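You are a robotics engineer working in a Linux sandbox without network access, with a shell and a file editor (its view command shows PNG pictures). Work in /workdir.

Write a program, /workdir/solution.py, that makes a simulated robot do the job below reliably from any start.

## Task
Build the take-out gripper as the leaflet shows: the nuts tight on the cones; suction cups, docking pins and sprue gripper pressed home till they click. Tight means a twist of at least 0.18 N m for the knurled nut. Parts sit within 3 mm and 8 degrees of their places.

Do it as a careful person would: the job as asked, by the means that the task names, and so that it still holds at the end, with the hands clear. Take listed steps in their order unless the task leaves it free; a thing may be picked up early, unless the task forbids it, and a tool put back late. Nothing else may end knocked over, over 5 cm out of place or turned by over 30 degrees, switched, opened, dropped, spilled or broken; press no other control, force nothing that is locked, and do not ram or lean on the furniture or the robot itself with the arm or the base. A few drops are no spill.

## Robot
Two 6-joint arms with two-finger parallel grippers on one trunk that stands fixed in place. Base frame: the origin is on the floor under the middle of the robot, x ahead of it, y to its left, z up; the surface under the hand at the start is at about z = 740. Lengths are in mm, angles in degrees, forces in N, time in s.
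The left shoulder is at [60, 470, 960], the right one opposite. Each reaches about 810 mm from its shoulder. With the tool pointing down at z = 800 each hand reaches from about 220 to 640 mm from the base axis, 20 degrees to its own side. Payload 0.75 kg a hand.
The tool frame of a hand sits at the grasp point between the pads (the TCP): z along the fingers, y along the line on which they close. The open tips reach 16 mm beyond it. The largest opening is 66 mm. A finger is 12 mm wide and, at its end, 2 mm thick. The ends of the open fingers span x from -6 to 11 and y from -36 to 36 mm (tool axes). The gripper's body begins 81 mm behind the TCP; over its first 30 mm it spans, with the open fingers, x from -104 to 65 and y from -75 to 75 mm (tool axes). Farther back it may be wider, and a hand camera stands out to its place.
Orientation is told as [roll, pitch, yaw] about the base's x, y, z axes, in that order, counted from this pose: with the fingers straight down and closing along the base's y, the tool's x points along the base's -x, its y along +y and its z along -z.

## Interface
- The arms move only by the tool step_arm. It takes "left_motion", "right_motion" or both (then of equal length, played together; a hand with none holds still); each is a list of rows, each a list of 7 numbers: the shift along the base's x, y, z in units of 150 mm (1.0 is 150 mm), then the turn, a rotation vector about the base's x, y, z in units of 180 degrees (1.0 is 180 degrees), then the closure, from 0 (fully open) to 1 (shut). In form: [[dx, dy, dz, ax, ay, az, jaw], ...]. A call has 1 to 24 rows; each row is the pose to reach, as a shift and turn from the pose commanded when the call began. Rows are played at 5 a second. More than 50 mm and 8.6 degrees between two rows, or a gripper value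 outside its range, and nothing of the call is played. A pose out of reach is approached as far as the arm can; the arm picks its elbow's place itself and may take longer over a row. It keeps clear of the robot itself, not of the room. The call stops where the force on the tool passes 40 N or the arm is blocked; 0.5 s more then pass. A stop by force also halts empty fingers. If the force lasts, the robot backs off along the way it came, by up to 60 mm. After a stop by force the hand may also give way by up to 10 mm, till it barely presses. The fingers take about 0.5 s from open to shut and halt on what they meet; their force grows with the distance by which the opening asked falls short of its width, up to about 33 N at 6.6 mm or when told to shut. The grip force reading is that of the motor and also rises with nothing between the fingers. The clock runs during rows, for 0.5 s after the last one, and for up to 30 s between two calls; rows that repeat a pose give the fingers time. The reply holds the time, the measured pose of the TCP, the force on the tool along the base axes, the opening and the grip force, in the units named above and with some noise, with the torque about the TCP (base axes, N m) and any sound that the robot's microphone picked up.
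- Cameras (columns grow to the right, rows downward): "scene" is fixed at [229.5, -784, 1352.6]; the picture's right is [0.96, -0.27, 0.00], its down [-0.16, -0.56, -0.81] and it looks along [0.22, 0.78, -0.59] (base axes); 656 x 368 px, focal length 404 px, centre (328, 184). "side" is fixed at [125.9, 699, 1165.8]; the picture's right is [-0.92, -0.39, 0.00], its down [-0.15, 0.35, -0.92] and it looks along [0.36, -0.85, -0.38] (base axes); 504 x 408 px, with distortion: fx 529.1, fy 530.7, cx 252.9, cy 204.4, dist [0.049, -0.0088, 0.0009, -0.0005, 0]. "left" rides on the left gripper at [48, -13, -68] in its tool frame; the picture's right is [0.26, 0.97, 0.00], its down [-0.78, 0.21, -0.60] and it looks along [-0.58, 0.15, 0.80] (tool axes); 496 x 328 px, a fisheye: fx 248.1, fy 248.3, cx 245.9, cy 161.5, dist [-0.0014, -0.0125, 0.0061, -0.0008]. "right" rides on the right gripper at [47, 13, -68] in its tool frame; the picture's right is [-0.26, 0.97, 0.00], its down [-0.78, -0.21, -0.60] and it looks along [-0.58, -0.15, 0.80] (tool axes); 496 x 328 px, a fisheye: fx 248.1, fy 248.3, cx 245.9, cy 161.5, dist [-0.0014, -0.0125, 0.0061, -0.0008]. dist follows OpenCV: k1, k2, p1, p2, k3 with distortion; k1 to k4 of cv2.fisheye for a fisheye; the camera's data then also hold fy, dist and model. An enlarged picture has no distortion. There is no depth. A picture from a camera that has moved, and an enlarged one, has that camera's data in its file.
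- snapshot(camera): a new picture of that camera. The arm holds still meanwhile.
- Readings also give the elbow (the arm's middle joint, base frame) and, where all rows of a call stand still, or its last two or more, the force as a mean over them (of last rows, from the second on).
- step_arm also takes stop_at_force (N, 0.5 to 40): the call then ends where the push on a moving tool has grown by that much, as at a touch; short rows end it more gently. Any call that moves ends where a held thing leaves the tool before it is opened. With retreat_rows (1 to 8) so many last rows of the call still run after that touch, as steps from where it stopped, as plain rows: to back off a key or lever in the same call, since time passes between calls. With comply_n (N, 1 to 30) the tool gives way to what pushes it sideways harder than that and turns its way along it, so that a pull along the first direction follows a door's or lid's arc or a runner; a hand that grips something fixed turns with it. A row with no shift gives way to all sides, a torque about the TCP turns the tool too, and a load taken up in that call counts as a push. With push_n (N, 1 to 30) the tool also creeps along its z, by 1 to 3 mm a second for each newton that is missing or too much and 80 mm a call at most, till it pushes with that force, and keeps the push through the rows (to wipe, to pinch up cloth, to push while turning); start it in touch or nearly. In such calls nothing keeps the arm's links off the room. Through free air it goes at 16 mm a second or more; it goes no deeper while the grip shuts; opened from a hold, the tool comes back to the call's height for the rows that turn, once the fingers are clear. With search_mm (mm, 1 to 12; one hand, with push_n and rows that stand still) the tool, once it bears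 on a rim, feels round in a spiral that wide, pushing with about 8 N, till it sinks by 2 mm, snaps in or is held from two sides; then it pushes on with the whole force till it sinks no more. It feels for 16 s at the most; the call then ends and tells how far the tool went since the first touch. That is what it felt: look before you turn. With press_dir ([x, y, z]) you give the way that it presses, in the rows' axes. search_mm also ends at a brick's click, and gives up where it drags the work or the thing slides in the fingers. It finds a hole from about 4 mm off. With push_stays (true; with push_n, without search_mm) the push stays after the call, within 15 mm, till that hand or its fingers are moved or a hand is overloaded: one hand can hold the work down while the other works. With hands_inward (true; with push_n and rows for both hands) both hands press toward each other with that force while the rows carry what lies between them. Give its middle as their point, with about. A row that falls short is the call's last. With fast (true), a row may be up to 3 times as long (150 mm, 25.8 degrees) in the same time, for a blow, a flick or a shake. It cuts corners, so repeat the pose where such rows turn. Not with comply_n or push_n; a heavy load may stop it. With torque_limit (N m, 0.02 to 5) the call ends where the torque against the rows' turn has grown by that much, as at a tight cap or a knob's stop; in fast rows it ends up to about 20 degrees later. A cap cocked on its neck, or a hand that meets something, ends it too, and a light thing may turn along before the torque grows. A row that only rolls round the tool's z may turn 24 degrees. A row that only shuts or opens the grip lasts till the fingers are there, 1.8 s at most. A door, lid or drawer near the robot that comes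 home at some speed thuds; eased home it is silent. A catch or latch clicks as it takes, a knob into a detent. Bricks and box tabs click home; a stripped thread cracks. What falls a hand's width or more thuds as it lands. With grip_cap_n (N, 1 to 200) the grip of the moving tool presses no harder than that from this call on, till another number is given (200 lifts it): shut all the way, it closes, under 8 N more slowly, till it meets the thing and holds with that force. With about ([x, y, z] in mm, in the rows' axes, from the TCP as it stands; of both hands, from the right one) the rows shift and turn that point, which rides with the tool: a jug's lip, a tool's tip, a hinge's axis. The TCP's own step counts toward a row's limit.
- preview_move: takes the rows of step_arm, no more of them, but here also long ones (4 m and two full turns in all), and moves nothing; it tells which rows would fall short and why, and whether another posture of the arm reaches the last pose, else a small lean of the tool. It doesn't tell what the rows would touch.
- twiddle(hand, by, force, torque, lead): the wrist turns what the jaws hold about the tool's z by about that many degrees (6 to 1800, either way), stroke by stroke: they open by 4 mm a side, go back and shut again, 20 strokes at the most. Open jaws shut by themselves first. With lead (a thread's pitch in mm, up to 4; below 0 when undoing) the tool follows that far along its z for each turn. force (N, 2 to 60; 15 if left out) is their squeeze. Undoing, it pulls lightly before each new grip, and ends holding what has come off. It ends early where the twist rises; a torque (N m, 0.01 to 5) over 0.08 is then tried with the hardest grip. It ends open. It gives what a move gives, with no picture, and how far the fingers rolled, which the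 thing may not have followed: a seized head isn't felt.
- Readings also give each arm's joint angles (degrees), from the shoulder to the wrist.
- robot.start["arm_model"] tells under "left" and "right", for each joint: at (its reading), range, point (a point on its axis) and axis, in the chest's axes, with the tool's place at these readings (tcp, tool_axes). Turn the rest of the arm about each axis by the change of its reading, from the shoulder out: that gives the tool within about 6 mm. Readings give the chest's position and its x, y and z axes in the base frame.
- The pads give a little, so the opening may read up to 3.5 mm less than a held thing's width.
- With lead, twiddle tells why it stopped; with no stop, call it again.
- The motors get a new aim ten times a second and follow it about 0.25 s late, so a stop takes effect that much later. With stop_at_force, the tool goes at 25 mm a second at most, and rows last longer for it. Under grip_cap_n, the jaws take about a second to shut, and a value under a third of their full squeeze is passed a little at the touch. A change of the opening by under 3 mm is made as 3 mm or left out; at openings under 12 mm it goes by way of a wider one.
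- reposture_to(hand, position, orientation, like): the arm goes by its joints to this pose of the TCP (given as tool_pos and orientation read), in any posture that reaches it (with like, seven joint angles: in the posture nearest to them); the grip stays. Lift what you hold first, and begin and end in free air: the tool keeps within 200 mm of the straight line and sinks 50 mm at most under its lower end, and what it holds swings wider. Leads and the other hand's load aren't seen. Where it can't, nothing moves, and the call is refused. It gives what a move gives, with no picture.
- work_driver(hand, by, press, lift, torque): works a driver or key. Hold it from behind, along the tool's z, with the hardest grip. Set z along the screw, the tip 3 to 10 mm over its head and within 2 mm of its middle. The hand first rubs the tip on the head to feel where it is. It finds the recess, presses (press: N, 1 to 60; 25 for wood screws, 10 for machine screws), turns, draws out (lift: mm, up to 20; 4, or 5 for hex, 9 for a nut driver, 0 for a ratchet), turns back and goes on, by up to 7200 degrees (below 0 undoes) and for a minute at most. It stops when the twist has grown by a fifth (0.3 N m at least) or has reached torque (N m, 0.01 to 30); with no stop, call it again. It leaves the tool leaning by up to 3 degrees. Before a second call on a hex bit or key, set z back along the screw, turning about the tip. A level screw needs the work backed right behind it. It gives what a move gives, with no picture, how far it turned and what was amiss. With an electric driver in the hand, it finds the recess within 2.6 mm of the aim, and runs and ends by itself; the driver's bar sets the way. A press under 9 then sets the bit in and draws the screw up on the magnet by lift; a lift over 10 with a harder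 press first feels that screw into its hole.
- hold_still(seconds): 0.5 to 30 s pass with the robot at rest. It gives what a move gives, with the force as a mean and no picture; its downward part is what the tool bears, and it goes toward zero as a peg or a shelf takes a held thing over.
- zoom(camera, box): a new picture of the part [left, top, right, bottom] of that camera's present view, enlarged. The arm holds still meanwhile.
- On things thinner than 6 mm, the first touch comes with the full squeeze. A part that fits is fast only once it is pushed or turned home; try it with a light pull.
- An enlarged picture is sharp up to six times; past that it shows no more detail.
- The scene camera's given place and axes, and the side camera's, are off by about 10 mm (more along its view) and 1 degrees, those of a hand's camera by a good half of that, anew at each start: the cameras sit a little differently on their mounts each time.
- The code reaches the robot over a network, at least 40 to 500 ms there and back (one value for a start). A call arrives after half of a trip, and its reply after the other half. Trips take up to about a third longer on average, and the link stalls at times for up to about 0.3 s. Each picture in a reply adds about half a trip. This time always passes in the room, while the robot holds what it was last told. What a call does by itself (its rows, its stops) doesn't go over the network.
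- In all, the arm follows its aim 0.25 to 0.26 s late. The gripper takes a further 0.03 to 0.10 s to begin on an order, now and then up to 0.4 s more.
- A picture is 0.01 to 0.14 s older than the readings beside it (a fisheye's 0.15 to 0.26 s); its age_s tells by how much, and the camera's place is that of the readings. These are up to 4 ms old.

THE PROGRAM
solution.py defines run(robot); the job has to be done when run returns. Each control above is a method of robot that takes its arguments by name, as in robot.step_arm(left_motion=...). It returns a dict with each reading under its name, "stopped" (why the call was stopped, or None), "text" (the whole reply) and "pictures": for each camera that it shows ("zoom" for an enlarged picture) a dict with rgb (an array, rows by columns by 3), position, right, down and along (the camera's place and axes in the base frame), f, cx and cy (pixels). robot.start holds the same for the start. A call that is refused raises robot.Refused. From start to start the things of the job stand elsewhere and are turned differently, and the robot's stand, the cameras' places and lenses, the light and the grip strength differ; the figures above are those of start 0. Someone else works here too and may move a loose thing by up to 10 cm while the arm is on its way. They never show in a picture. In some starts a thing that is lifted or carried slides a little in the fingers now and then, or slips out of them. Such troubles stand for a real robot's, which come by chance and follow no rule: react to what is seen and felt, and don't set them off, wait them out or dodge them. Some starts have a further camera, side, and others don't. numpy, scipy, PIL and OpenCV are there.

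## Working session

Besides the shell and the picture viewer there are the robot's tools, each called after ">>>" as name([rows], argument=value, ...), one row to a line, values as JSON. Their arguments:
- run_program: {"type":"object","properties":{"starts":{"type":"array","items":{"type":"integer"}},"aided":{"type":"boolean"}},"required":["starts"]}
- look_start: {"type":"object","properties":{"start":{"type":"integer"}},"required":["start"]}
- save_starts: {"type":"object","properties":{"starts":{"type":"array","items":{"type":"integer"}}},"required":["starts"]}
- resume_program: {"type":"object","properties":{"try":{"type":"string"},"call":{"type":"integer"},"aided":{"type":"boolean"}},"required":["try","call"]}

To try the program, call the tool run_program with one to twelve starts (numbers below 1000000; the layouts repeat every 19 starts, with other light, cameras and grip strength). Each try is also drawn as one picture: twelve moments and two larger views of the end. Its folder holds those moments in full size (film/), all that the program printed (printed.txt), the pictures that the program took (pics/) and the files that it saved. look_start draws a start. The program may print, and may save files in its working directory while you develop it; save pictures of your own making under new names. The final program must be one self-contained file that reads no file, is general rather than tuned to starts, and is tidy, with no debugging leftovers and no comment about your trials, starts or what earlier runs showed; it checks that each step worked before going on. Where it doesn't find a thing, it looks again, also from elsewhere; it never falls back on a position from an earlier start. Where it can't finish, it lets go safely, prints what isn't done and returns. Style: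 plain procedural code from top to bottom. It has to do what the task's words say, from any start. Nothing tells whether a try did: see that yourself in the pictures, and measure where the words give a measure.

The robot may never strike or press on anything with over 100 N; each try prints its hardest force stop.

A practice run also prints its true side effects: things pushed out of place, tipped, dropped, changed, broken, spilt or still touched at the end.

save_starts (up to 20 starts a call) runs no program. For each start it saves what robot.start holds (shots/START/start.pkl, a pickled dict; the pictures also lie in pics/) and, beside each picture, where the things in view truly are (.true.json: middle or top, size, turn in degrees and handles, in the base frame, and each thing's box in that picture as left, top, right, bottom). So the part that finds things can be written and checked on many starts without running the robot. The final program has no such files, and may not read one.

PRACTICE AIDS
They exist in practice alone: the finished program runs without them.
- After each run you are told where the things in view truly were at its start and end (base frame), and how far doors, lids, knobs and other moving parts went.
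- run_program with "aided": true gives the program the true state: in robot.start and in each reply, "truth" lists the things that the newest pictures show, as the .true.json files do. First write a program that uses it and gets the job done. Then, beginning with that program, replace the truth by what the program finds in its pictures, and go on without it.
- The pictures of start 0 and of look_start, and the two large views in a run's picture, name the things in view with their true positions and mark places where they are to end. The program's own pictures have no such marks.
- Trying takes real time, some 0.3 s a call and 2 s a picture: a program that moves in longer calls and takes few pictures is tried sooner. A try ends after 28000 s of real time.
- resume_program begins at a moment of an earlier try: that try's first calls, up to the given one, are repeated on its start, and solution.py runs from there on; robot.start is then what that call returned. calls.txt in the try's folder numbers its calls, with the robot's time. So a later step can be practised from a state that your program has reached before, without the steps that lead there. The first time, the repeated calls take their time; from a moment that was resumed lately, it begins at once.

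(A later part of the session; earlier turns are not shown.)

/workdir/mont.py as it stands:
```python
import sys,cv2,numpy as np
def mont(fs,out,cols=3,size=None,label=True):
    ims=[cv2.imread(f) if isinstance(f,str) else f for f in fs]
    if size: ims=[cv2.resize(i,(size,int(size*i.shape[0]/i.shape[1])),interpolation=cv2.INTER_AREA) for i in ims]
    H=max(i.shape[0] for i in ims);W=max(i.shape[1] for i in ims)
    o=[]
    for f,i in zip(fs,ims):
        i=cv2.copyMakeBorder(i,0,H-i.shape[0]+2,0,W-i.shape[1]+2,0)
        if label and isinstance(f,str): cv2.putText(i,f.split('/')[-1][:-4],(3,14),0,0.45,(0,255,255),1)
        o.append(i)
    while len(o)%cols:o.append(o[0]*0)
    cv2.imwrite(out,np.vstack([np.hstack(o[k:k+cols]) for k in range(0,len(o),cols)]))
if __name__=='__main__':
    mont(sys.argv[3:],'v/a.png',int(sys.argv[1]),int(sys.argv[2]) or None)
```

>>> run_program(starts=[1000,1001,1002,1003,1004,1005,1006,1007,1008,1009,1010,1011], aided=false)

```text
start 1000: the program ran to its end; ended at 1518 s after 876 calls; force stops 0; side effects: none; picture: runs/027_start1000/film.png
truly, at the start (base frame, mm): stand-off cone middle [243.0, 16.0, 751.0], turned 115.0 degrees; stand-off cone middle [434.0, 181.0, 751.0], turned -31.0 degrees; stand-off cone middle [609.0, 166.0, 751.0], turned -116.0 degrees; stand-off cone middle [329.0, 168.0, 751.0], turned 10.0 degrees; knurled nut middle [526.0, 178.0, 747.0], turned 152.0 degrees; suction cup middle [523.0, -102.0, 753.0], turned -35.0 degrees; knurled nut middle [441.0, 123.0, 747.0], turned 44.0 degrees; suction cup middle [335.0, -232.0, 753.0], turned 32.0 degrees; knurled nut middle [228.0, -206.0, 747.0], turned -75.0 degrees; suction cup middle [367.0, -398.0, 753.0],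 turned -22.0 degrees; knurled nut middle [305.0, -7.0, 747.0], turned 64.0 degrees; suction cup middle [436.0, -253.0, 753.0], turned -154.0 degrees; docking pin middle [270.0, -140.0, 786.0], turned -90.0 degrees; docking pin middle [270.0, -200.0, 786.0], turned -90.0 degrees; sprue gripper middle [372.0, -309.0, 780.0], turned -130.0 degrees; leaflet middle [663.0, -158.0, 873.0], turned -91.0 degrees
truly, at the end (base frame, mm): stand-off cone middle [447.0, -104.0, 801.0], turned 164.0 degrees; stand-off cone middle [447.0, -17.0, 801.0], turned -45.0 degrees; stand-off cone middle [363.0, -104.0, 801.0], turned -132.0 degrees; stand-off cone middle [363.0, -17.0, 801.0], turned 140.0 degrees; knurled nut middle [363.0, -17.0, 819.0], turned -170.0 degrees; suction cup middle [447.0, -17.0, 849.0], turned 48.0 degrees; knurled nut middle [447.0, -17.0, 819.0], turned 19.0 degrees; suction cup middle [363.0, -17.0, 849.0], turned 39.0 degrees; knurled nut middle [363.0, -104.0, 819.0], turned -85.0 degrees; suction cup middle [363.0, -104.0, 849.0], turned 26.0 degrees; knurled nut middle [447.0, -104.0, 819.0], turned 96.0 degrees; suction cup middle [447.0, -104.0, 849.0], turned -133.0 degrees; docking pin middle [404.0, 40.0, 819.0], turned -65.0 degrees; docking pin middle [405.0, -159.0, 819.0], turned -102.0 degrees; sprue gripper middle [405.0, -60.0, 818.0], turned -89.0 degrees
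The take-out gripper is built.

start 1001: the program ran to its end; ended at 1685 s after 863 calls; force stops 0; side effects: none; picture: runs/027_start1001/film.png
truly, at the start (base frame, mm): stand-off cone middle [356.0, -120.0, 751.0], turned 28.0 degrees; stand-off cone middle [397.0, 60.0, 751.0], turned -58.0 degrees; stand-off cone middle [511.0, 97.0, 751.0], turned 65.0 degrees; stand-off cone middle [297.0, 39.0, 751.0], turned -107.0 degrees; knurled nut middle [397.0, 238.0, 747.0], turned 46.0 degrees; suction cup middle [571.0, -194.0, 753.0], turned 141.0 degrees; knurled nut middle [505.0, 221.0, 747.0], turned 24.0 degrees; suction cup middle [485.0, -271.0, 753.0], turned -129.0 degrees; knurled nut middle [391.0, 179.0, 747.0], turned 27.0 degrees; suction cup middle [429.0, -442.0, 753.0], turned -137.0 degrees; knurled nut middle [276.0, -269.0, 747.0], turned -48.0 degrees; suction cup middle [441.0, -360.0, 753.0], turned -103.0 degrees; docking pin middle [320.0, -190.0, 786.0], turned -90.0 degrees; docking pin middle [320.0, -250.0, 786.0], turned -90.0 degrees; sprue gripper middle [428.0, -278.0, 780.0], turned 90.0 degrees
truly, at the end (base frame, mm): stand-off cone middle [413.0, -153.0, 801.0], turned 69.0 degrees; stand-off cone middle [497.0, -66.0, 801.0], turned -107.0 degrees; stand-off cone middle [413.0, -66.0, 801.0], turned 46.0 degrees; stand-off cone middle [497.0, -153.0, 801.0], turned -127.0 degrees; knurled nut middle [413.0, -154.0, 819.0], turned 26.0 degrees; suction cup middle [497.0, -67.0, 849.0], turned -172.0 degrees; knurled nut middle [413.0, -67.0, 819.0], turned -48.0 degrees; suction cup middle [413.0, -67.0, 849.0], turned -153.0 degrees; knurled nut middle [497.0, -67.0, 819.0], turned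 74.0 degrees; suction cup middle [413.0, -154.0, 849.0], turned -90.0 degrees; knurled nut middle [497.0, -154.0, 819.0], turned -18.0 degrees; suction cup middle [497.0, -154.0, 849.0], turned -95.0 degrees; docking pin middle [455.0, -11.0, 819.0], turned -111.0 degrees; docking pin middle [456.0, -210.0, 819.0], turned -113.0 degrees; sprue gripper middle [455.0, -110.0, 818.0], turned 89.0 degrees
The take-out gripper is built.

start 1002: the program ran to its end; ended at 1677 s after 936 calls; force stops 0; side effects: none; picture: runs/027_start1002/film.png
truly, at the start (base frame, mm): stand-off cone middle [589.0, 149.0, 751.0], turned -110.0 degrees; stand-off cone middle [583.0, -20.0, 751.0], turned -29.0 degrees; stand-off cone middle [633.0, 322.0, 751.0], turned 109.0 degrees; stand-off cone middle [419.0, 348.0, 751.0], turned -129.0 degrees; knurled nut middle [601.0, 85.0, 747.0], turned 170.0 degrees; suction cup middle [539.0, -136.0, 753.0], turned -116.0 degrees; knurled nut middle [296.0, 152.0, 747.0], turned -13.0 degrees; suction cup middle [466.0, -139.0, 753.0], turned 115.0 degrees; knurled nut middle [479.0, 298.0, 747.0], turned 161.0 degrees; suction cup middle [566.0, -330.0, 753.0], turned 120.0 degrees; knurled nut middle [388.0, -102.0, 747.0], turned -44.0 degrees; suction cup middle [346.0, -285.0, 753.0], turned 19.0 degrees; docking pin middle [320.0, -40.0, 786.0], turned -90.0 degrees; docking pin middle [320.0, -100.0, 786.0], turned -90.0 degrees; sprue gripper middle [275.0, -4.0, 780.0], turned -9.0 degrees; leaflet middle [739.0, 61.0, 873.0], turned -90.0 degrees
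truly, at the end (base frame, mm): stand-off cone middle [497.0, 83.0, 801.0], turned -130.0 degrees; stand-off cone middle [497.0, -4.0, 801.0], turned -10.0 degrees; stand-off cone middle [413.0, -4.0, 801.0], turned 58.0 degrees; stand-off cone middle [413.0, 84.0, 801.0], turned -158.0 degrees; knurled nut middle [497.0, -3.0, 819.0], turned 176.0 degrees; suction cup middle [413.0, 83.0, 849.0], turned -103.0 degrees; knurled nut middle [413.0, 84.0, 819.0], turned -31.0 degrees; suction cup middle [413.0, -3.0, 849.0], turned 131.0 degrees; knurled nut middle [497.0, 83.0, 819.0], turned 66.0 degrees; suction cup middle [497.0, -3.0, 849.0], turned 168.0 degrees; knurled nut middle [413.0, -3.0, 819.0], turned -104.0 degrees; suction cup middle [497.0, 83.0, 849.0], turned 146.0 degrees; docking pin middle [456.0, 139.0, 819.0], turned -71.0 degrees; docking pin middle [455.0, -58.0, 819.0], turned 148.0 degrees; sprue gripper middle [455.0, 40.0, 818.0], turned -91.0 degrees
The take-out gripper is built.

start 1003: the program ran to its end; ended at 2194 s after 1223 calls; force stops 0; side effects: none; picture: runs/027_start1003/film.png
truly, at the start (base frame, mm): stand-off cone middle [610.0, 138.0, 751.0], turned 13.0 degrees; stand-off cone middle [515.0, 142.0, 751.0], turned 31.0 degrees; stand-off cone middle [512.0, 225.0, 751.0], turned -42.0 degrees; stand-off cone middle [418.0, 175.0, 751.0], turned 64.0 degrees; knurled nut middle [431.0, 105.0, 747.0], turned 133.0 degrees; suction cup middle [459.0, -362.0, 753.0], turned 69.0 degrees; knurled nut middle [403.0, 45.0, 747.0], turned 83.0 degrees; suction cup middle [625.0, -143.0, 753.0], turned -172.0 degrees; knurled nut middle [571.0, 241.0, 747.0], turned 102.0 degrees; suction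 cup middle [493.0, -228.0, 753.0], turned 90.0 degrees; knurled nut middle [399.0, -32.0, 747.0], turned -65.0 degrees; suction cup middle [472.0, -148.0, 753.0], turned -151.0 degrees; docking pin middle [420.0, -90.0, 786.0], turned -90.0 degrees; docking pin middle [420.0, -150.0, 786.0], turned -90.0 degrees; sprue gripper middle [579.0, -167.0, 780.0], turned -99.0 degrees
truly, at the end (base frame, mm): stand-off cone middle [597.0, 34.0, 801.0], turned 21.0 degrees; stand-off cone middle [513.0, -54.0, 801.0], turned 111.0 degrees; stand-off cone middle [513.0, 33.0, 801.0], turned -51.0 degrees; stand-off cone middle [597.0, -54.0, 801.0], turned 134.0 degrees; knurled nut middle [597.0, 33.0, 819.0], turned -6.0 degrees; suction cup middle [597.0, 33.0, 849.0], turned -144.0 degrees; knurled nut middle [513.0, -54.0, 819.0], turned 32.0 degrees; suction cup middle [597.0, -54.0, 849.0], turned 145.0 degrees; knurled nut middle [513.0, 33.0, 819.0], turned 50.0 degrees; suction cup middle [513.0, 33.0, 849.0], turned -5.0 degrees; knurled nut middle [597.0, -54.0, 819.0], turned -25.0 degrees; suction cup middle [513.0, -54.0, 849.0], turned -123.0 degrees; docking pin middle [555.0, 89.0, 819.0], turned -71.0 degrees; docking pin middle [555.0, -110.0, 819.0], turned -83.0 degrees; sprue gripper middle [555.0, -10.0, 818.0], turned -88.0 degrees
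The take-out gripper is built.

start 1004: the program ran to its end; ended at 2335 s after 1205 calls; force stops 0; side effects: none; picture: runs/027_start1004/film.png
truly, at the start (base frame, mm): stand-off cone middle [344.0, 298.0, 751.0], turned -79.0 degrees; stand-off cone middle [590.0, 367.0, 751.0], turned -29.0 degrees; stand-off cone middle [543.0, 216.0, 751.0], turned -45.0 degrees; stand-off cone middle [610.0, 157.0, 751.0], turned -164.0 degrees; knurled nut middle [596.0, 288.0, 747.0], turned 70.0 degrees; suction cup middle [604.0, 7.0, 753.0], turned 49.0 degrees; knurled nut middle [384.0, 120.0, 747.0], turned 76.0 degrees; suction cup middle [518.0, -178.0, 753.0], turned 1.0 degrees; knurled nut middle [521.0, 427.0, 747.0], turned -142.0 degrees; suction cup middle [397.0, -261.0, 753.0], turned 11.0 degrees; knurled nut middle [405.0, 244.0, 747.0], turned 36.0 degrees; suction cup middle [325.0, -222.0, 753.0], turned -168.0 degrees; docking pin middle [370.0, -40.0, 786.0], turned -90.0 degrees; docking pin middle [370.0, -100.0, 786.0], turned -90.0 degrees; sprue gripper middle [595.0, -219.0, 780.0], turned 139.0 degrees
truly, at the end (base frame, mm): stand-off cone middle [547.0, -4.0, 801.0], turned 61.0 degrees; stand-off cone middle [463.0, 83.0, 801.0], turned -8.0 degrees; stand-off cone middle [547.0, 83.0, 801.0], turned -55.0 degrees; stand-off cone middle [463.0, -3.0, 801.0], turned 126.0 degrees; knurled nut middle [463.0, -3.0, 819.0], turned -30.0 degrees; suction cup middle [573.0, -11.0, 753.0], turned 171.0 degrees; knurled nut middle [547.0, -3.0, 819.0], turned 42.0 degrees; suction cup middle [463.0, -3.0, 849.0], turned 19.0 degrees; knurled nut middle [547.0, 83.0, 819.0], turned 169.0 degrees; suction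 cup middle [463.0, 83.0, 849.0], turned -70.0 degrees; knurled nut middle [463.0, 84.0, 819.0], turned 52.0 degrees; suction cup middle [547.0, -3.0, 849.0], turned -109.0 degrees; docking pin middle [370.0, -40.0, 786.0], turned -90.0 degrees; docking pin middle [370.0, -100.0, 786.0], turned -90.0 degrees; sprue gripper middle [505.0, 40.0, 818.0], turned 91.0 degrees
Stopped: no way was found to bring a cup to its place.
Not done: 1 suction cup(s) to press home, 2 docking pin(s) to press home.

start 1005: the program ran to its end; ended at 1565 s after 870 calls; force stops 0; side effects: none; picture: runs/027_start1005/film.png
truly, at the start (base frame, mm): stand-off cone middle [445.0, 372.0, 751.0], turned -178.0 degrees; stand-off cone middle [411.0, -152.0, 751.0], turned -99.0 degrees; stand-off cone middle [452.0, 283.0, 751.0], turned 50.0 degrees; stand-off cone middle [289.0, 243.0, 751.0], turned 149.0 degrees; knurled nut middle [512.0, -10.0, 747.0], turned 162.0 degrees; suction cup middle [304.0, -263.0, 753.0], turned -112.0 degrees; knurled nut middle [391.0, 327.0, 747.0], turned 47.0 degrees; suction cup middle [517.0, -69.0, 753.0], turned -107.0 degrees; knurled nut middle [291.0, 172.0, 747.0], turned -85.0 degrees; suction cup middle [342.0, -336.0, 753.0], turned -150.0 degrees; knurled nut middle [518.0, 102.0, 747.0], turned 42.0 degrees; suction cup middle [487.0, -128.0, 753.0], turned 46.0 degrees; docking pin middle [270.0, -90.0, 786.0], turned -90.0 degrees; docking pin middle [270.0, -150.0, 786.0], turned -90.0 degrees; sprue gripper middle [385.0, 121.0, 780.0], turned 115.0 degrees; leaflet middle [668.0, -24.0, 873.0], turned -90.0 degrees
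truly, at the end (base frame, mm): stand-off cone middle [363.0, 34.0, 801.0], turned 132.0 degrees; stand-off cone middle [447.0, -54.0, 801.0], turned -135.0 degrees; stand-off cone middle [363.0, -54.0, 801.0], turned 11.0 degrees; stand-off cone middle [447.0, 34.0, 801.0], turned -81.0 degrees; knurled nut middle [363.0, -54.0, 819.0], turned 14.0 degrees; suction cup middle [447.0, 33.0, 849.0], turned 148.0 degrees; knurled nut middle [447.0, -54.0, 819.0], turned -101.0 degrees; suction cup middle [447.0, -54.0, 849.0], turned 23.0 degrees; knurled nut middle [363.0, 33.0, 819.0], turned -129.0 degrees; suction cup middle [363.0, -54.0, 849.0], turned -128.0 degrees; knurled nut middle [447.0, 33.0, 819.0], turned 3.0 degrees; suction cup middle [363.0, 33.0, 849.0], turned -48.0 degrees; docking pin middle [406.0, 90.0, 819.0], turned -32.0 degrees; docking pin middle [406.0, -109.0, 819.0], turned -93.0 degrees; sprue gripper middle [405.0, -10.0, 818.0], turned 88.0 degrees
The take-out gripper is built.

start 1006: the program ran to its end; ended at 2090 s after 1071 calls; force stops 0; side effects: none; picture: runs/027_start1006/film.png
truly, at the start (base frame, mm): stand-off cone middle [342.0, 87.0, 751.0], turned 31.0 degrees; stand-off cone middle [422.0, 37.0, 751.0], turned 107.0 degrees; stand-off cone middle [399.0, 184.0, 751.0], turned -103.0 degrees; stand-off cone middle [560.0, 195.0, 751.0], turned -160.0 degrees; knurled nut middle [422.0, 260.0, 747.0], turned -2.0 degrees; suction cup middle [598.0, -246.0, 753.0], turned 121.0 degrees; knurled nut middle [399.0, 407.0, 747.0], turned -130.0 degrees; suction cup middle [454.0, -196.0, 753.0], turned -36.0 degrees; knurled nut middle [494.0, 228.0, 747.0], turned 122.0 degrees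; suction cup middle [527.0, -315.0, 753.0], turned 64.0 degrees; knurled nut middle [495.0, 289.0, 747.0], turned 99.0 degrees; suction cup middle [550.0, -140.0, 753.0], turned -56.0 degrees; docking pin middle [370.0, -40.0, 786.0], turned -90.0 degrees; docking pin middle [370.0, -100.0, 786.0], turned -90.0 degrees; sprue gripper middle [502.0, -175.0, 780.0], turned -8.0 degrees
truly, at the end (base frame, mm): stand-off cone middle [547.0, -4.0, 801.0], turned 47.0 degrees; stand-off cone middle [547.0, 83.0, 801.0], turned 67.0 degrees; stand-off cone middle [463.0, 83.0, 801.0], turned -104.0 degrees; stand-off cone middle [463.0, -3.0, 801.0], turned -140.0 degrees; knurled nut middle [547.0, -4.0, 819.0], turned 81.0 degrees; suction cup middle [547.0, -4.0, 849.0], turned 102.0 degrees; knurled nut middle [463.0, 83.0, 819.0], turned 178.0 degrees; suction cup middle [463.0, 83.0, 849.0], turned -135.0 degrees; knurled nut middle [463.0, -4.0, 819.0], turned 72.0 degrees; suction cup middle [463.0, -4.0, 849.0], turned 88.0 degrees; knurled nut middle [547.0, 83.0, 819.0], turned 76.0 degrees; suction cup middle [547.0, 83.0, 849.0], turned -128.0 degrees; docking pin middle [505.0, 140.0, 819.0], turned -72.0 degrees; docking pin middle [505.0, -61.0, 819.0], turned -104.0 degrees; sprue gripper middle [505.0, 40.0, 818.0], turned -88.0 degrees
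The take-out gripper is built.

start 1007: the program ran to its end; ended at 1704 s after 965 calls; force stops 0; side effects: none; picture: runs/027_start1007/film.png
truly, at the start (base frame, mm): stand-off cone middle [544.0, -21.0, 751.0], turned 9.0 degrees; stand-off cone middle [269.0, -59.0, 751.0], turned -110.0 degrees; stand-off cone middle [339.0, -5.0, 751.0], turned 125.0 degrees; stand-off cone middle [447.0, 83.0, 751.0], turned 43.0 degrees; knurled nut middle [338.0, 92.0, 747.0], turned 1.0 degrees; suction cup middle [284.0, -378.0, 753.0], turned 76.0 degrees; knurled nut middle [489.0, 278.0, 747.0], turned -138.0 degrees; suction cup middle [441.0, -408.0, 753.0], turned -148.0 degrees; knurled nut middle [394.0, 240.0, 747.0], turned -170.0 degrees; suction cup middle [474.0, -216.0, 753.0], turned 97.0 degrees; knurled nut middle [377.0, -307.0, 747.0], turned -78.0 degrees; suction cup middle [547.0, -176.0, 753.0], turned 80.0 degrees; docking pin middle [320.0, -140.0, 786.0], turned -90.0 degrees; docking pin middle [320.0, -200.0, 786.0], turned -90.0 degrees; sprue gripper middle [388.0, -202.0, 780.0], turned -132.0 degrees; leaflet middle [738.0, -60.0, 873.0], turned -91.0 degrees
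truly, at the end (base frame, mm): stand-off cone middle [497.0, -16.0, 801.0], turned 15.0 degrees; stand-off cone middle [497.0, -104.0, 801.0], turned 132.0 degrees; stand-off cone middle [413.0, -104.0, 801.0], turned 147.0 degrees; stand-off cone middle [413.0, -17.0, 801.0], turned 74.0 degrees; knurled nut middle [497.0, -104.0, 819.0], turned -34.0 degrees; suction cup middle [497.0, -104.0, 849.0], turned -9.0 degrees; knurled nut middle [413.0, -17.0, 819.0], turned -179.0 degrees; suction cup middle [413.0, -17.0, 849.0], turned -96.0 degrees; knurled nut middle [497.0, -17.0, 819.0], turned -84.0 degrees; suction cup middle [497.0, -17.0, 849.0], turned 93.0 degrees; knurled nut middle [413.0, -104.0, 819.0], turned -97.0 degrees; suction cup middle [413.0, -104.0, 849.0], turned 146.0 degrees; docking pin middle [455.0, 40.0, 819.0], turned -65.0 degrees; docking pin middle [455.0, -160.0, 819.0], turned -102.0 degrees; sprue gripper middle [455.0, -60.0, 818.0], turned -92.0 degrees
The take-out gripper is built.

start 1008: the program ran to its end; ended at 1426 s after 883 calls; force stops 0; side effects: none; picture: runs/027_start1008/film.png
truly, at the start (base frame, mm): stand-off cone middle [251.0, 343.0, 751.0], turned 173.0 degrees; stand-off cone middle [388.0, 299.0, 751.0], turned 169.0 degrees; stand-off cone middle [315.0, 227.0, 751.0], turned 123.0 degrees; stand-off cone middle [456.0, 275.0, 751.0], turned 7.0 degrees; knurled nut middle [382.0, 448.0, 747.0], turned -163.0 degrees; suction cup middle [367.0, -71.0, 753.0], turned -23.0 degrees; knurled nut middle [505.0, 141.0, 747.0], turned -120.0 degrees; suction cup middle [510.0, -14.0, 753.0], turned 2.0 degrees; knurled nut middle [306.0, 343.0, 747.0], turned 57.0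 degrees; suction cup middle [442.0, -4.0, 753.0], turned 154.0 degrees; knurled nut middle [464.0, 379.0, 747.0], turned -118.0 degrees; suction cup middle [219.0, -33.0, 753.0], turned 49.0 degrees; docking pin middle [270.0, 60.0, 786.0], turned -90.0 degrees; docking pin middle [270.0, 0.0, 786.0], turned -90.0 degrees; sprue gripper middle [339.0, -165.0, 780.0], turned 59.0 degrees; leaflet middle [690.0, 75.0, 873.0], turned -95.0 degrees
truly, at the end (base frame, mm): stand-off cone middle [363.0, 183.0, 801.0], turned 164.0 degrees; stand-off cone middle [447.0, 183.0, 801.0], turned 37.0 degrees; stand-off cone middle [447.0, 96.0, 801.0], turned 82.0 degrees; stand-off cone middle [363.0, 96.0, 801.0], turned 47.0 degrees; knurled nut middle [363.0, 96.0, 819.0], turned 105.0 degrees; suction cup middle [447.0, 183.0, 849.0], turned 2.0 degrees; knurled nut middle [447.0, 183.0, 819.0], turned 160.0 degrees; suction cup middle [447.0, 96.0, 849.0], turned -14.0 degrees; knurled nut middle [447.0, 96.0, 819.0], turned 19.0 degrees; suction cup middle [363.0, 96.0, 849.0], turned 146.0 degrees; knurled nut middle [363.0, 183.0, 819.0], turned 174.0 degrees; suction cup middle [363.0, 183.0, 849.0], turned 158.0 degrees; docking pin middle [405.0, 239.0, 819.0], turned -64.0 degrees; docking pin middle [405.0, 40.0, 818.0], turned -63.0 degrees; sprue gripper middle [405.0, 140.0, 818.0], turned -87.0 degrees
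The take-out gripper is built.

start 1009: the program ran to its end; ended at 1314 s after 866 calls; force stops 0; side effects: none; picture: runs/027_start1009/film.png
truly, at the start (base frame, mm): stand-off cone middle [494.0, 331.0, 751.0], turned 143.0 degrees; stand-off cone middle [287.0, 474.0, 751.0], turned 78.0 degrees; stand-off cone middle [552.0, 493.0, 751.0], turned -163.0 degrees; stand-off cone middle [518.0, 192.0, 751.0], turned 74.0 degrees; knurled nut middle [291.0, 416.0, 747.0], turned -50.0 degrees; suction cup middle [500.0, 47.0, 753.0], turned 91.0 degrees; knurled nut middle [283.0, 332.0, 747.0], turned 17.0 degrees; suction cup middle [308.0, 221.0, 753.0], turned -153.0 degrees; knurled nut middle [405.0, 306.0, 747.0], turned -48.0 degrees; suction cup middle [523.0, -188.0, 753.0], turned 103.0 degrees; knurled nut middle [520.0, 124.0, 747.0], turned -157.0 degrees; suction cup middle [408.0, -69.0, 753.0], turned -65.0 degrees; docking pin middle [270.0, 60.0, 786.0], turned -90.0 degrees; docking pin middle [270.0, 0.0, 786.0], turned -90.0 degrees; sprue gripper middle [343.0, -143.0, 780.0], turned 123.0 degrees; leaflet middle [679.0, 223.0, 873.0], turned -88.0 degrees
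truly, at the end (base frame, mm): stand-off cone middle [447.0, 184.0, 801.0], turned 122.0 degrees; stand-off cone middle [363.0, 97.0, 801.0], turned 26.0 degrees; stand-off cone middle [447.0, 96.0, 801.0], turned 156.0 degrees; stand-off cone middle [363.0, 183.0, 801.0], turned -156.0 degrees; knurled nut middle [447.0, 96.0, 819.0], turned -138.0 degrees; suction cup middle [447.0, 96.0, 849.0], turned -130.0 degrees; knurled nut middle [363.0, 96.0, 819.0], turned -38.0 degrees; suction cup middle [447.0, 183.0, 849.0], turned 173.0 degrees; knurled nut middle [363.0, 183.0, 819.0], turned -32.0 degrees; suction cup middle [363.0, 96.0, 849.0], turned 129.0 degrees; knurled nut middle [447.0, 183.0, 819.0], turned 130.0 degrees; suction cup middle [363.0, 183.0, 849.0], turned -39.0 degrees; docking pin middle [405.0, 240.0, 819.0], turned -61.0 degrees; docking pin middle [405.0, 40.0, 818.0], turned -67.0 degrees; sprue gripper middle [405.0, 140.0, 818.0], turned -90.0 degrees
The take-out gripper is built.

start 1010: the program ran to its end; ended at 1785 s after 1014 calls; force stops 0; side effects: none; picture: runs/027_start1010/film.png
truly, at the start (base frame, mm): stand-off cone middle [412.0, 290.0, 751.0], turned 104.0 degrees; stand-off cone middle [392.0, -89.0, 751.0], turned 42.0 degrees; stand-off cone middle [659.0, 273.0, 751.0], turned 78.0 degrees; stand-off cone middle [614.0, 63.0, 751.0], turned -69.0 degrees; knurled nut middle [401.0, 201.0, 747.0], turned -132.0 degrees; suction cup middle [461.0, -209.0, 753.0], turned 97.0 degrees; knurled nut middle [416.0, 44.0, 747.0], turned 92.0 degrees; suction cup middle [484.0, -371.0, 753.0], turned 27.0 degrees; knurled nut middle [347.0, -9.0, 747.0], turned -147.0 degrees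; suction cup middle [320.0, -113.0, 753.0], turned 120.0 degrees; knurled nut middle [564.0, 158.0, 747.0], turned 67.0 degrees; suction cup middle [618.0, -141.0, 753.0], turned 150.0 degrees; docking pin middle [370.0, -140.0, 786.0], turned -90.0 degrees; docking pin middle [370.0, -200.0, 786.0], turned -90.0 degrees; sprue gripper middle [641.0, -278.0, 780.0], turned 104.0 degrees
truly, at the end (base frame, mm): stand-off cone middle [547.0, -16.0, 801.0], turned -106.0 degrees; stand-off cone middle [547.0, -103.0, 801.0], turned 171.0 degrees; stand-off cone middle [463.0, -17.0, 801.0], turned 48.0 degrees; stand-off cone middle [463.0, -104.0, 801.0], turned -49.0 degrees; knurled nut middle [547.0, -17.0, 819.0], turned -40.0 degrees; suction cup middle [463.0, -17.0, 849.0], turned 82.0 degrees; knurled nut middle [547.0, -104.0, 819.0], turned 102.0 degrees; suction cup middle [463.0, -104.0, 849.0], turned 54.0 degrees; knurled nut middle [463.0, -104.0, 819.0], turned 176.0 degrees; suction cup middle [547.0, -17.0, 849.0], turned -146.0 degrees; knurled nut middle [463.0, -17.0, 819.0], turned 18.0 degrees; suction cup middle [547.0, -104.0, 849.0], turned 177.0 degrees; docking pin middle [505.0, 39.0, 819.0], turned -72.0 degrees; docking pin middle [506.0, -160.0, 819.0], turned -97.0 degrees; sprue gripper middle [505.0, -60.0, 818.0], turned 93.0 degrees
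The take-out gripper is built.

start 1011: the program ran to its end; ended at 1701 s after 881 calls; force stops 0; side effects: none; picture: runs/027_start1011/film.png
truly, at the start (base frame, mm): stand-off cone middle [458.0, 188.0, 751.0], turned 76.0 degrees; stand-off cone middle [264.0, 92.0, 751.0], turned -52.0 degrees; stand-off cone middle [381.0, 213.0, 751.0], turned -10.0 degrees; stand-off cone middle [600.0, 185.0, 751.0], turned -89.0 degrees; knurled nut middle [357.0, 131.0, 747.0], turned 118.0 degrees; suction cup middle [356.0, -15.0, 753.0], turned 0.0 degrees; knurled nut middle [298.0, -3.0, 747.0], turned -54.0 degrees; suction cup middle [462.0, -386.0, 753.0], turned -97.0 degrees; knurled nut middle [412.0, 78.0, 747.0], turned -115.0 degrees; suction cup middle [534.0, -254.0, 753.0], turned 87.0 degrees; knurled nut middle [571.0, 4.0, 747.0], turned -172.0 degrees; suction cup middle [376.0, -339.0, 753.0], turned 142.0 degrees; docking pin middle [320.0, -140.0, 786.0], turned -90.0 degrees; docking pin middle [320.0, -200.0, 786.0], turned -90.0 degrees; sprue gripper middle [472.0, -292.0, 780.0], turned -98.0 degrees
truly, at the end (base frame, mm): stand-off cone middle [413.0, -104.0, 801.0], turned -44.0 degrees; stand-off cone middle [497.0, -104.0, 801.0], turned -53.0 degrees; stand-off cone middle [413.0, -16.0, 801.0], turned -20.0 degrees; stand-off cone middle [497.0, -17.0, 801.0], turned -120.0 degrees; knurled nut middle [497.0, -104.0, 819.0], turned 83.0 degrees; suction cup middle [413.0, -17.0, 849.0], turned 40.0 degrees; knurled nut middle [413.0, -104.0, 819.0], turned -86.0 degrees; suction cup middle [497.0, -104.0, 849.0], turned -65.0 degrees; knurled nut middle [413.0, -17.0, 819.0], turned -110.0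 degrees; suction cup middle [497.0, -17.0, 849.0], turned 128.0 degrees; knurled nut middle [497.0, -17.0, 819.0], turned 164.0 degrees; suction cup middle [413.0, -104.0, 849.0], turned -178.0 degrees; docking pin middle [455.0, 40.0, 819.0], turned -49.0 degrees; docking pin middle [456.0, -159.0, 819.0], turned -87.0 degrees; sprue gripper middle [455.0, -60.0, 818.0], turned -89.0 degrees
The take-out gripper is built.
```

```bash
cd /workdir; P=runs/027_start1004/pics; ls $P | grep png | sort -n | tail -32 | tr '\n' ' '; F=$(ls $P | grep png | sort -n | tail -20 | sed "s#^#$P/#"); python3 mont.py 5 300 $F; tail -5 runs/027_start1004/calls.txt
```

```text
977_zoom.png 980_zoom.png 995_zoom.png 1009_zoom.png 1012_zoom.png 1033_zoom.png 1036_zoom.png 1054_zoom.png 1069_zoom.png 1083_zoom.png 1087_zoom.png 1107_zoom.png 1111_zoom.png 1126_zoom.png 1129_zoom.png 1133_zoom.png 1138_zoom.png 1142_zoom.png 1147_zoom.png 1151_zoom.png 1154_zoom.png 1164_zoom.png 1166_zoom.png 1187_zoom.png 1189_zoom.png 1200_zoom.png 1203_zoom.png 1227_zoom.png 1230_zoom.png 1241_zoom.png 1244_zoom.png 1270_zoom.png 1201 2324.6 s zoom
1202 2326.2 s reposture_to
1203 2328.2 s step_arm
1204 2329.1 s reposture_to
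1205 2334.8 s step_arm
```

View /workdir/v/a.png

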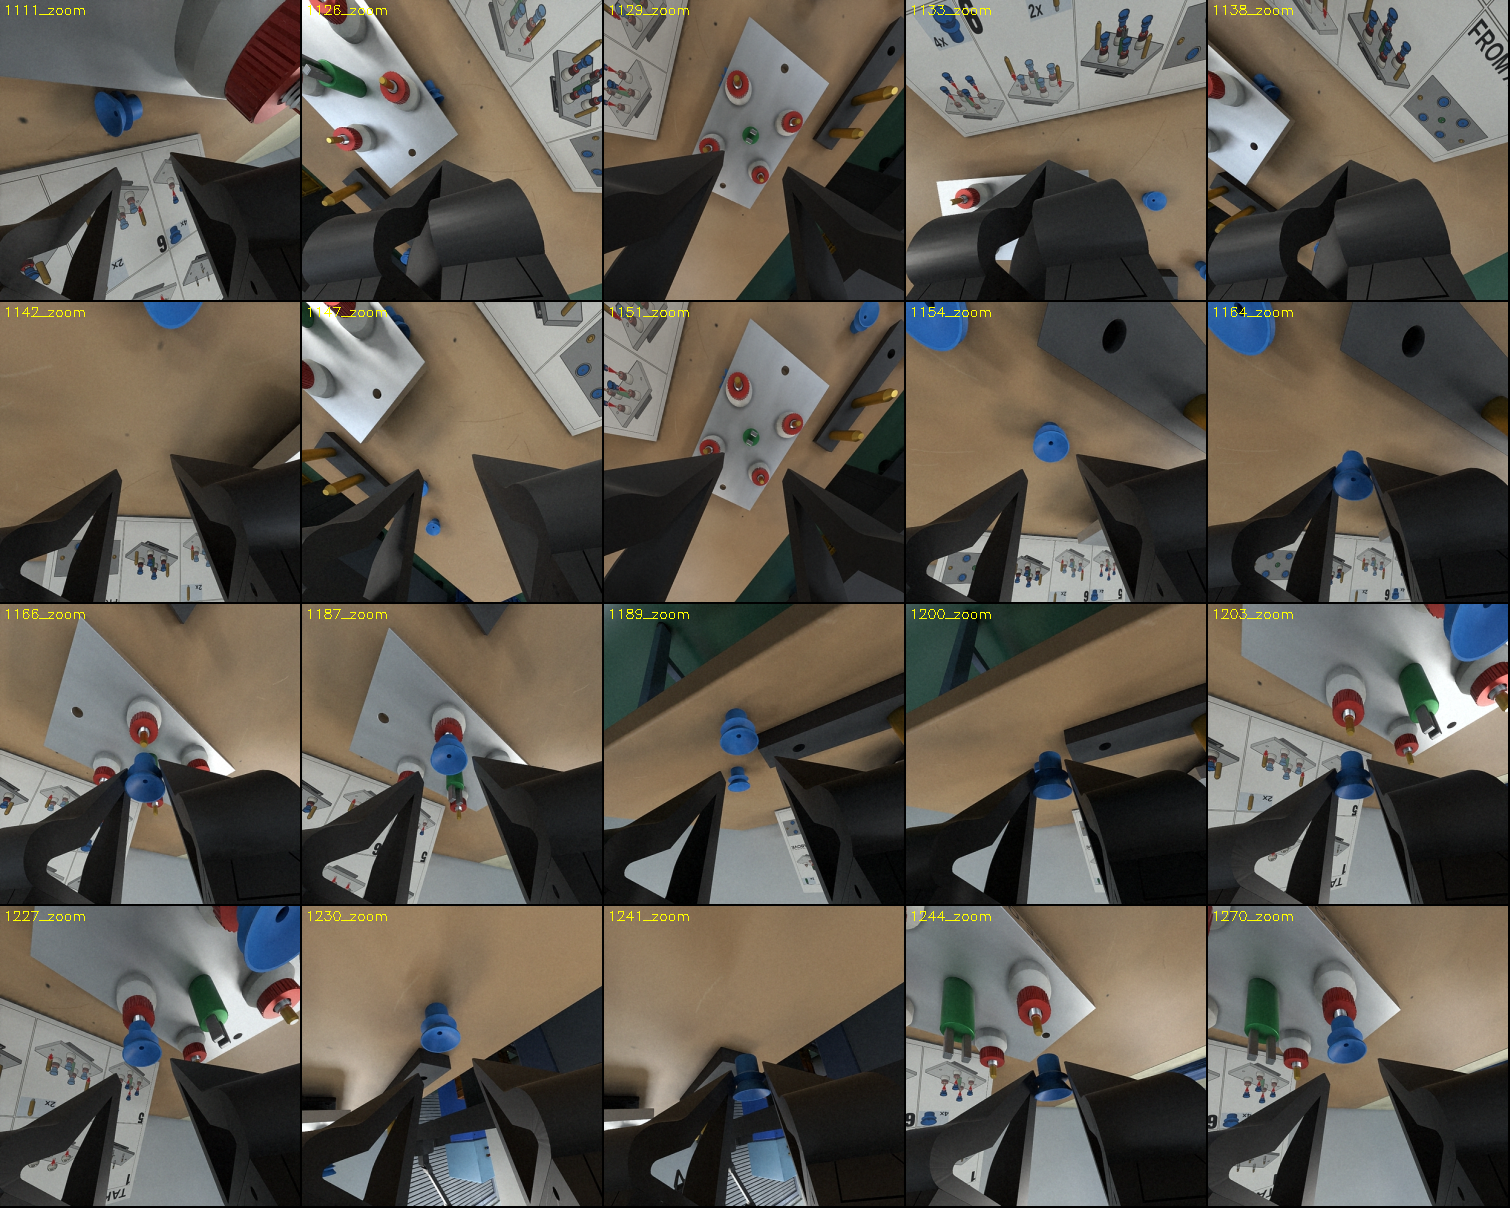

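```bash
cd /workdir; P=runs/027_start1004/pics; python3 mont.py 4 370 $(for n in 1036 1054 1069 1083 1087 1107 1111 1126; do echo $P/${n}_zoom.png; done); awk '$1>=965 && $1<=1062' runs/027_start1004/calls.txt | awk '{printf "%s:%s:%s ",$1,$2,substr($4,1,1)}'
```

```text
965:1874.8:s 966:1876.4:s 967:1879.7:s 968:1879.9:z 969:1891.7:s 970:1895.7:s 971:1895.8:z 972:1903.1:s 973:1904.3:s 974:1905.6:s 975:1906.6:s 976:1907.6:s 977:1908.7:s 978:1909.5:s 979:1910.5:s 980:1911.5:s 981:1912.6:s 982:1913.4:s 983:1914.2:r 984:1916.3:s 985:1917.1:r 986:1926.4:s 987:1928.0:s 988:1928.2:z 989:1935.2:s 990:1936.5:s 991:1937.7:s 992:1938.7:s 993:1939.8:s 994:1940.8:s 995:1941.8:s 996:1942.8:s 997:1943.7:s 998:1944.5:r 999:1946.5:s 1000:1947.4:r 1001:1958.2:s 1002:1959.8:s 1003:1960.0:z 1004:1968.0:s 1005:1969.3:s 1006:1970.7:s 1007:1971.7:s 1008:1972.8:s 1009:1973.9:s 1010:1975.1:s 1011:1976.2:s 1012:1977.2:s 1013:1980.0:s 1014:1981.2:s 1015:1982.9:s 1016:1986.7:s 1017:1986.8:z 1018:2002.8:s 1019:2007.1:s 1020:2007.2:z 1021:2015.7:s 1022:2016.7:s 1023:2017.9:s 1024:2019.0:s 1025:2020.0:s 1026:2021.0:s 1027:2022.0:s 1028:2023.2:s 1029:2024.2:s 1030:2025.2:s 1031:2026.2:s 1032:2027.3:s 1033:2028.3:s 1034:2029.4:s 1035:2030.4:s 1036:2033.3:s 1037:2034.6:s 1038:2036.2:s 1039:2039.5:s 1040:2039.7:z 1041:2045.3:s 1042:2050.8:s 1043:2051.7:s 1044:2051.8:z 1045:2054.9:s 1046:2056.0:s 1047:2057.1:s 1048:2058.2:s 1049:2059.3:s 1050:2060.3:s 1051:2061.1:s 1052:2062.1:s 1053:2063.2:s 1054:2066.0:s 1055:2067.2:s 1056:2068.9:s 1057:2074.4:s 1058:2075.2:s 1059:2075.3:z 1060:2082.0:s 1061:2087.1:s 1062:2087.2:z 
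```

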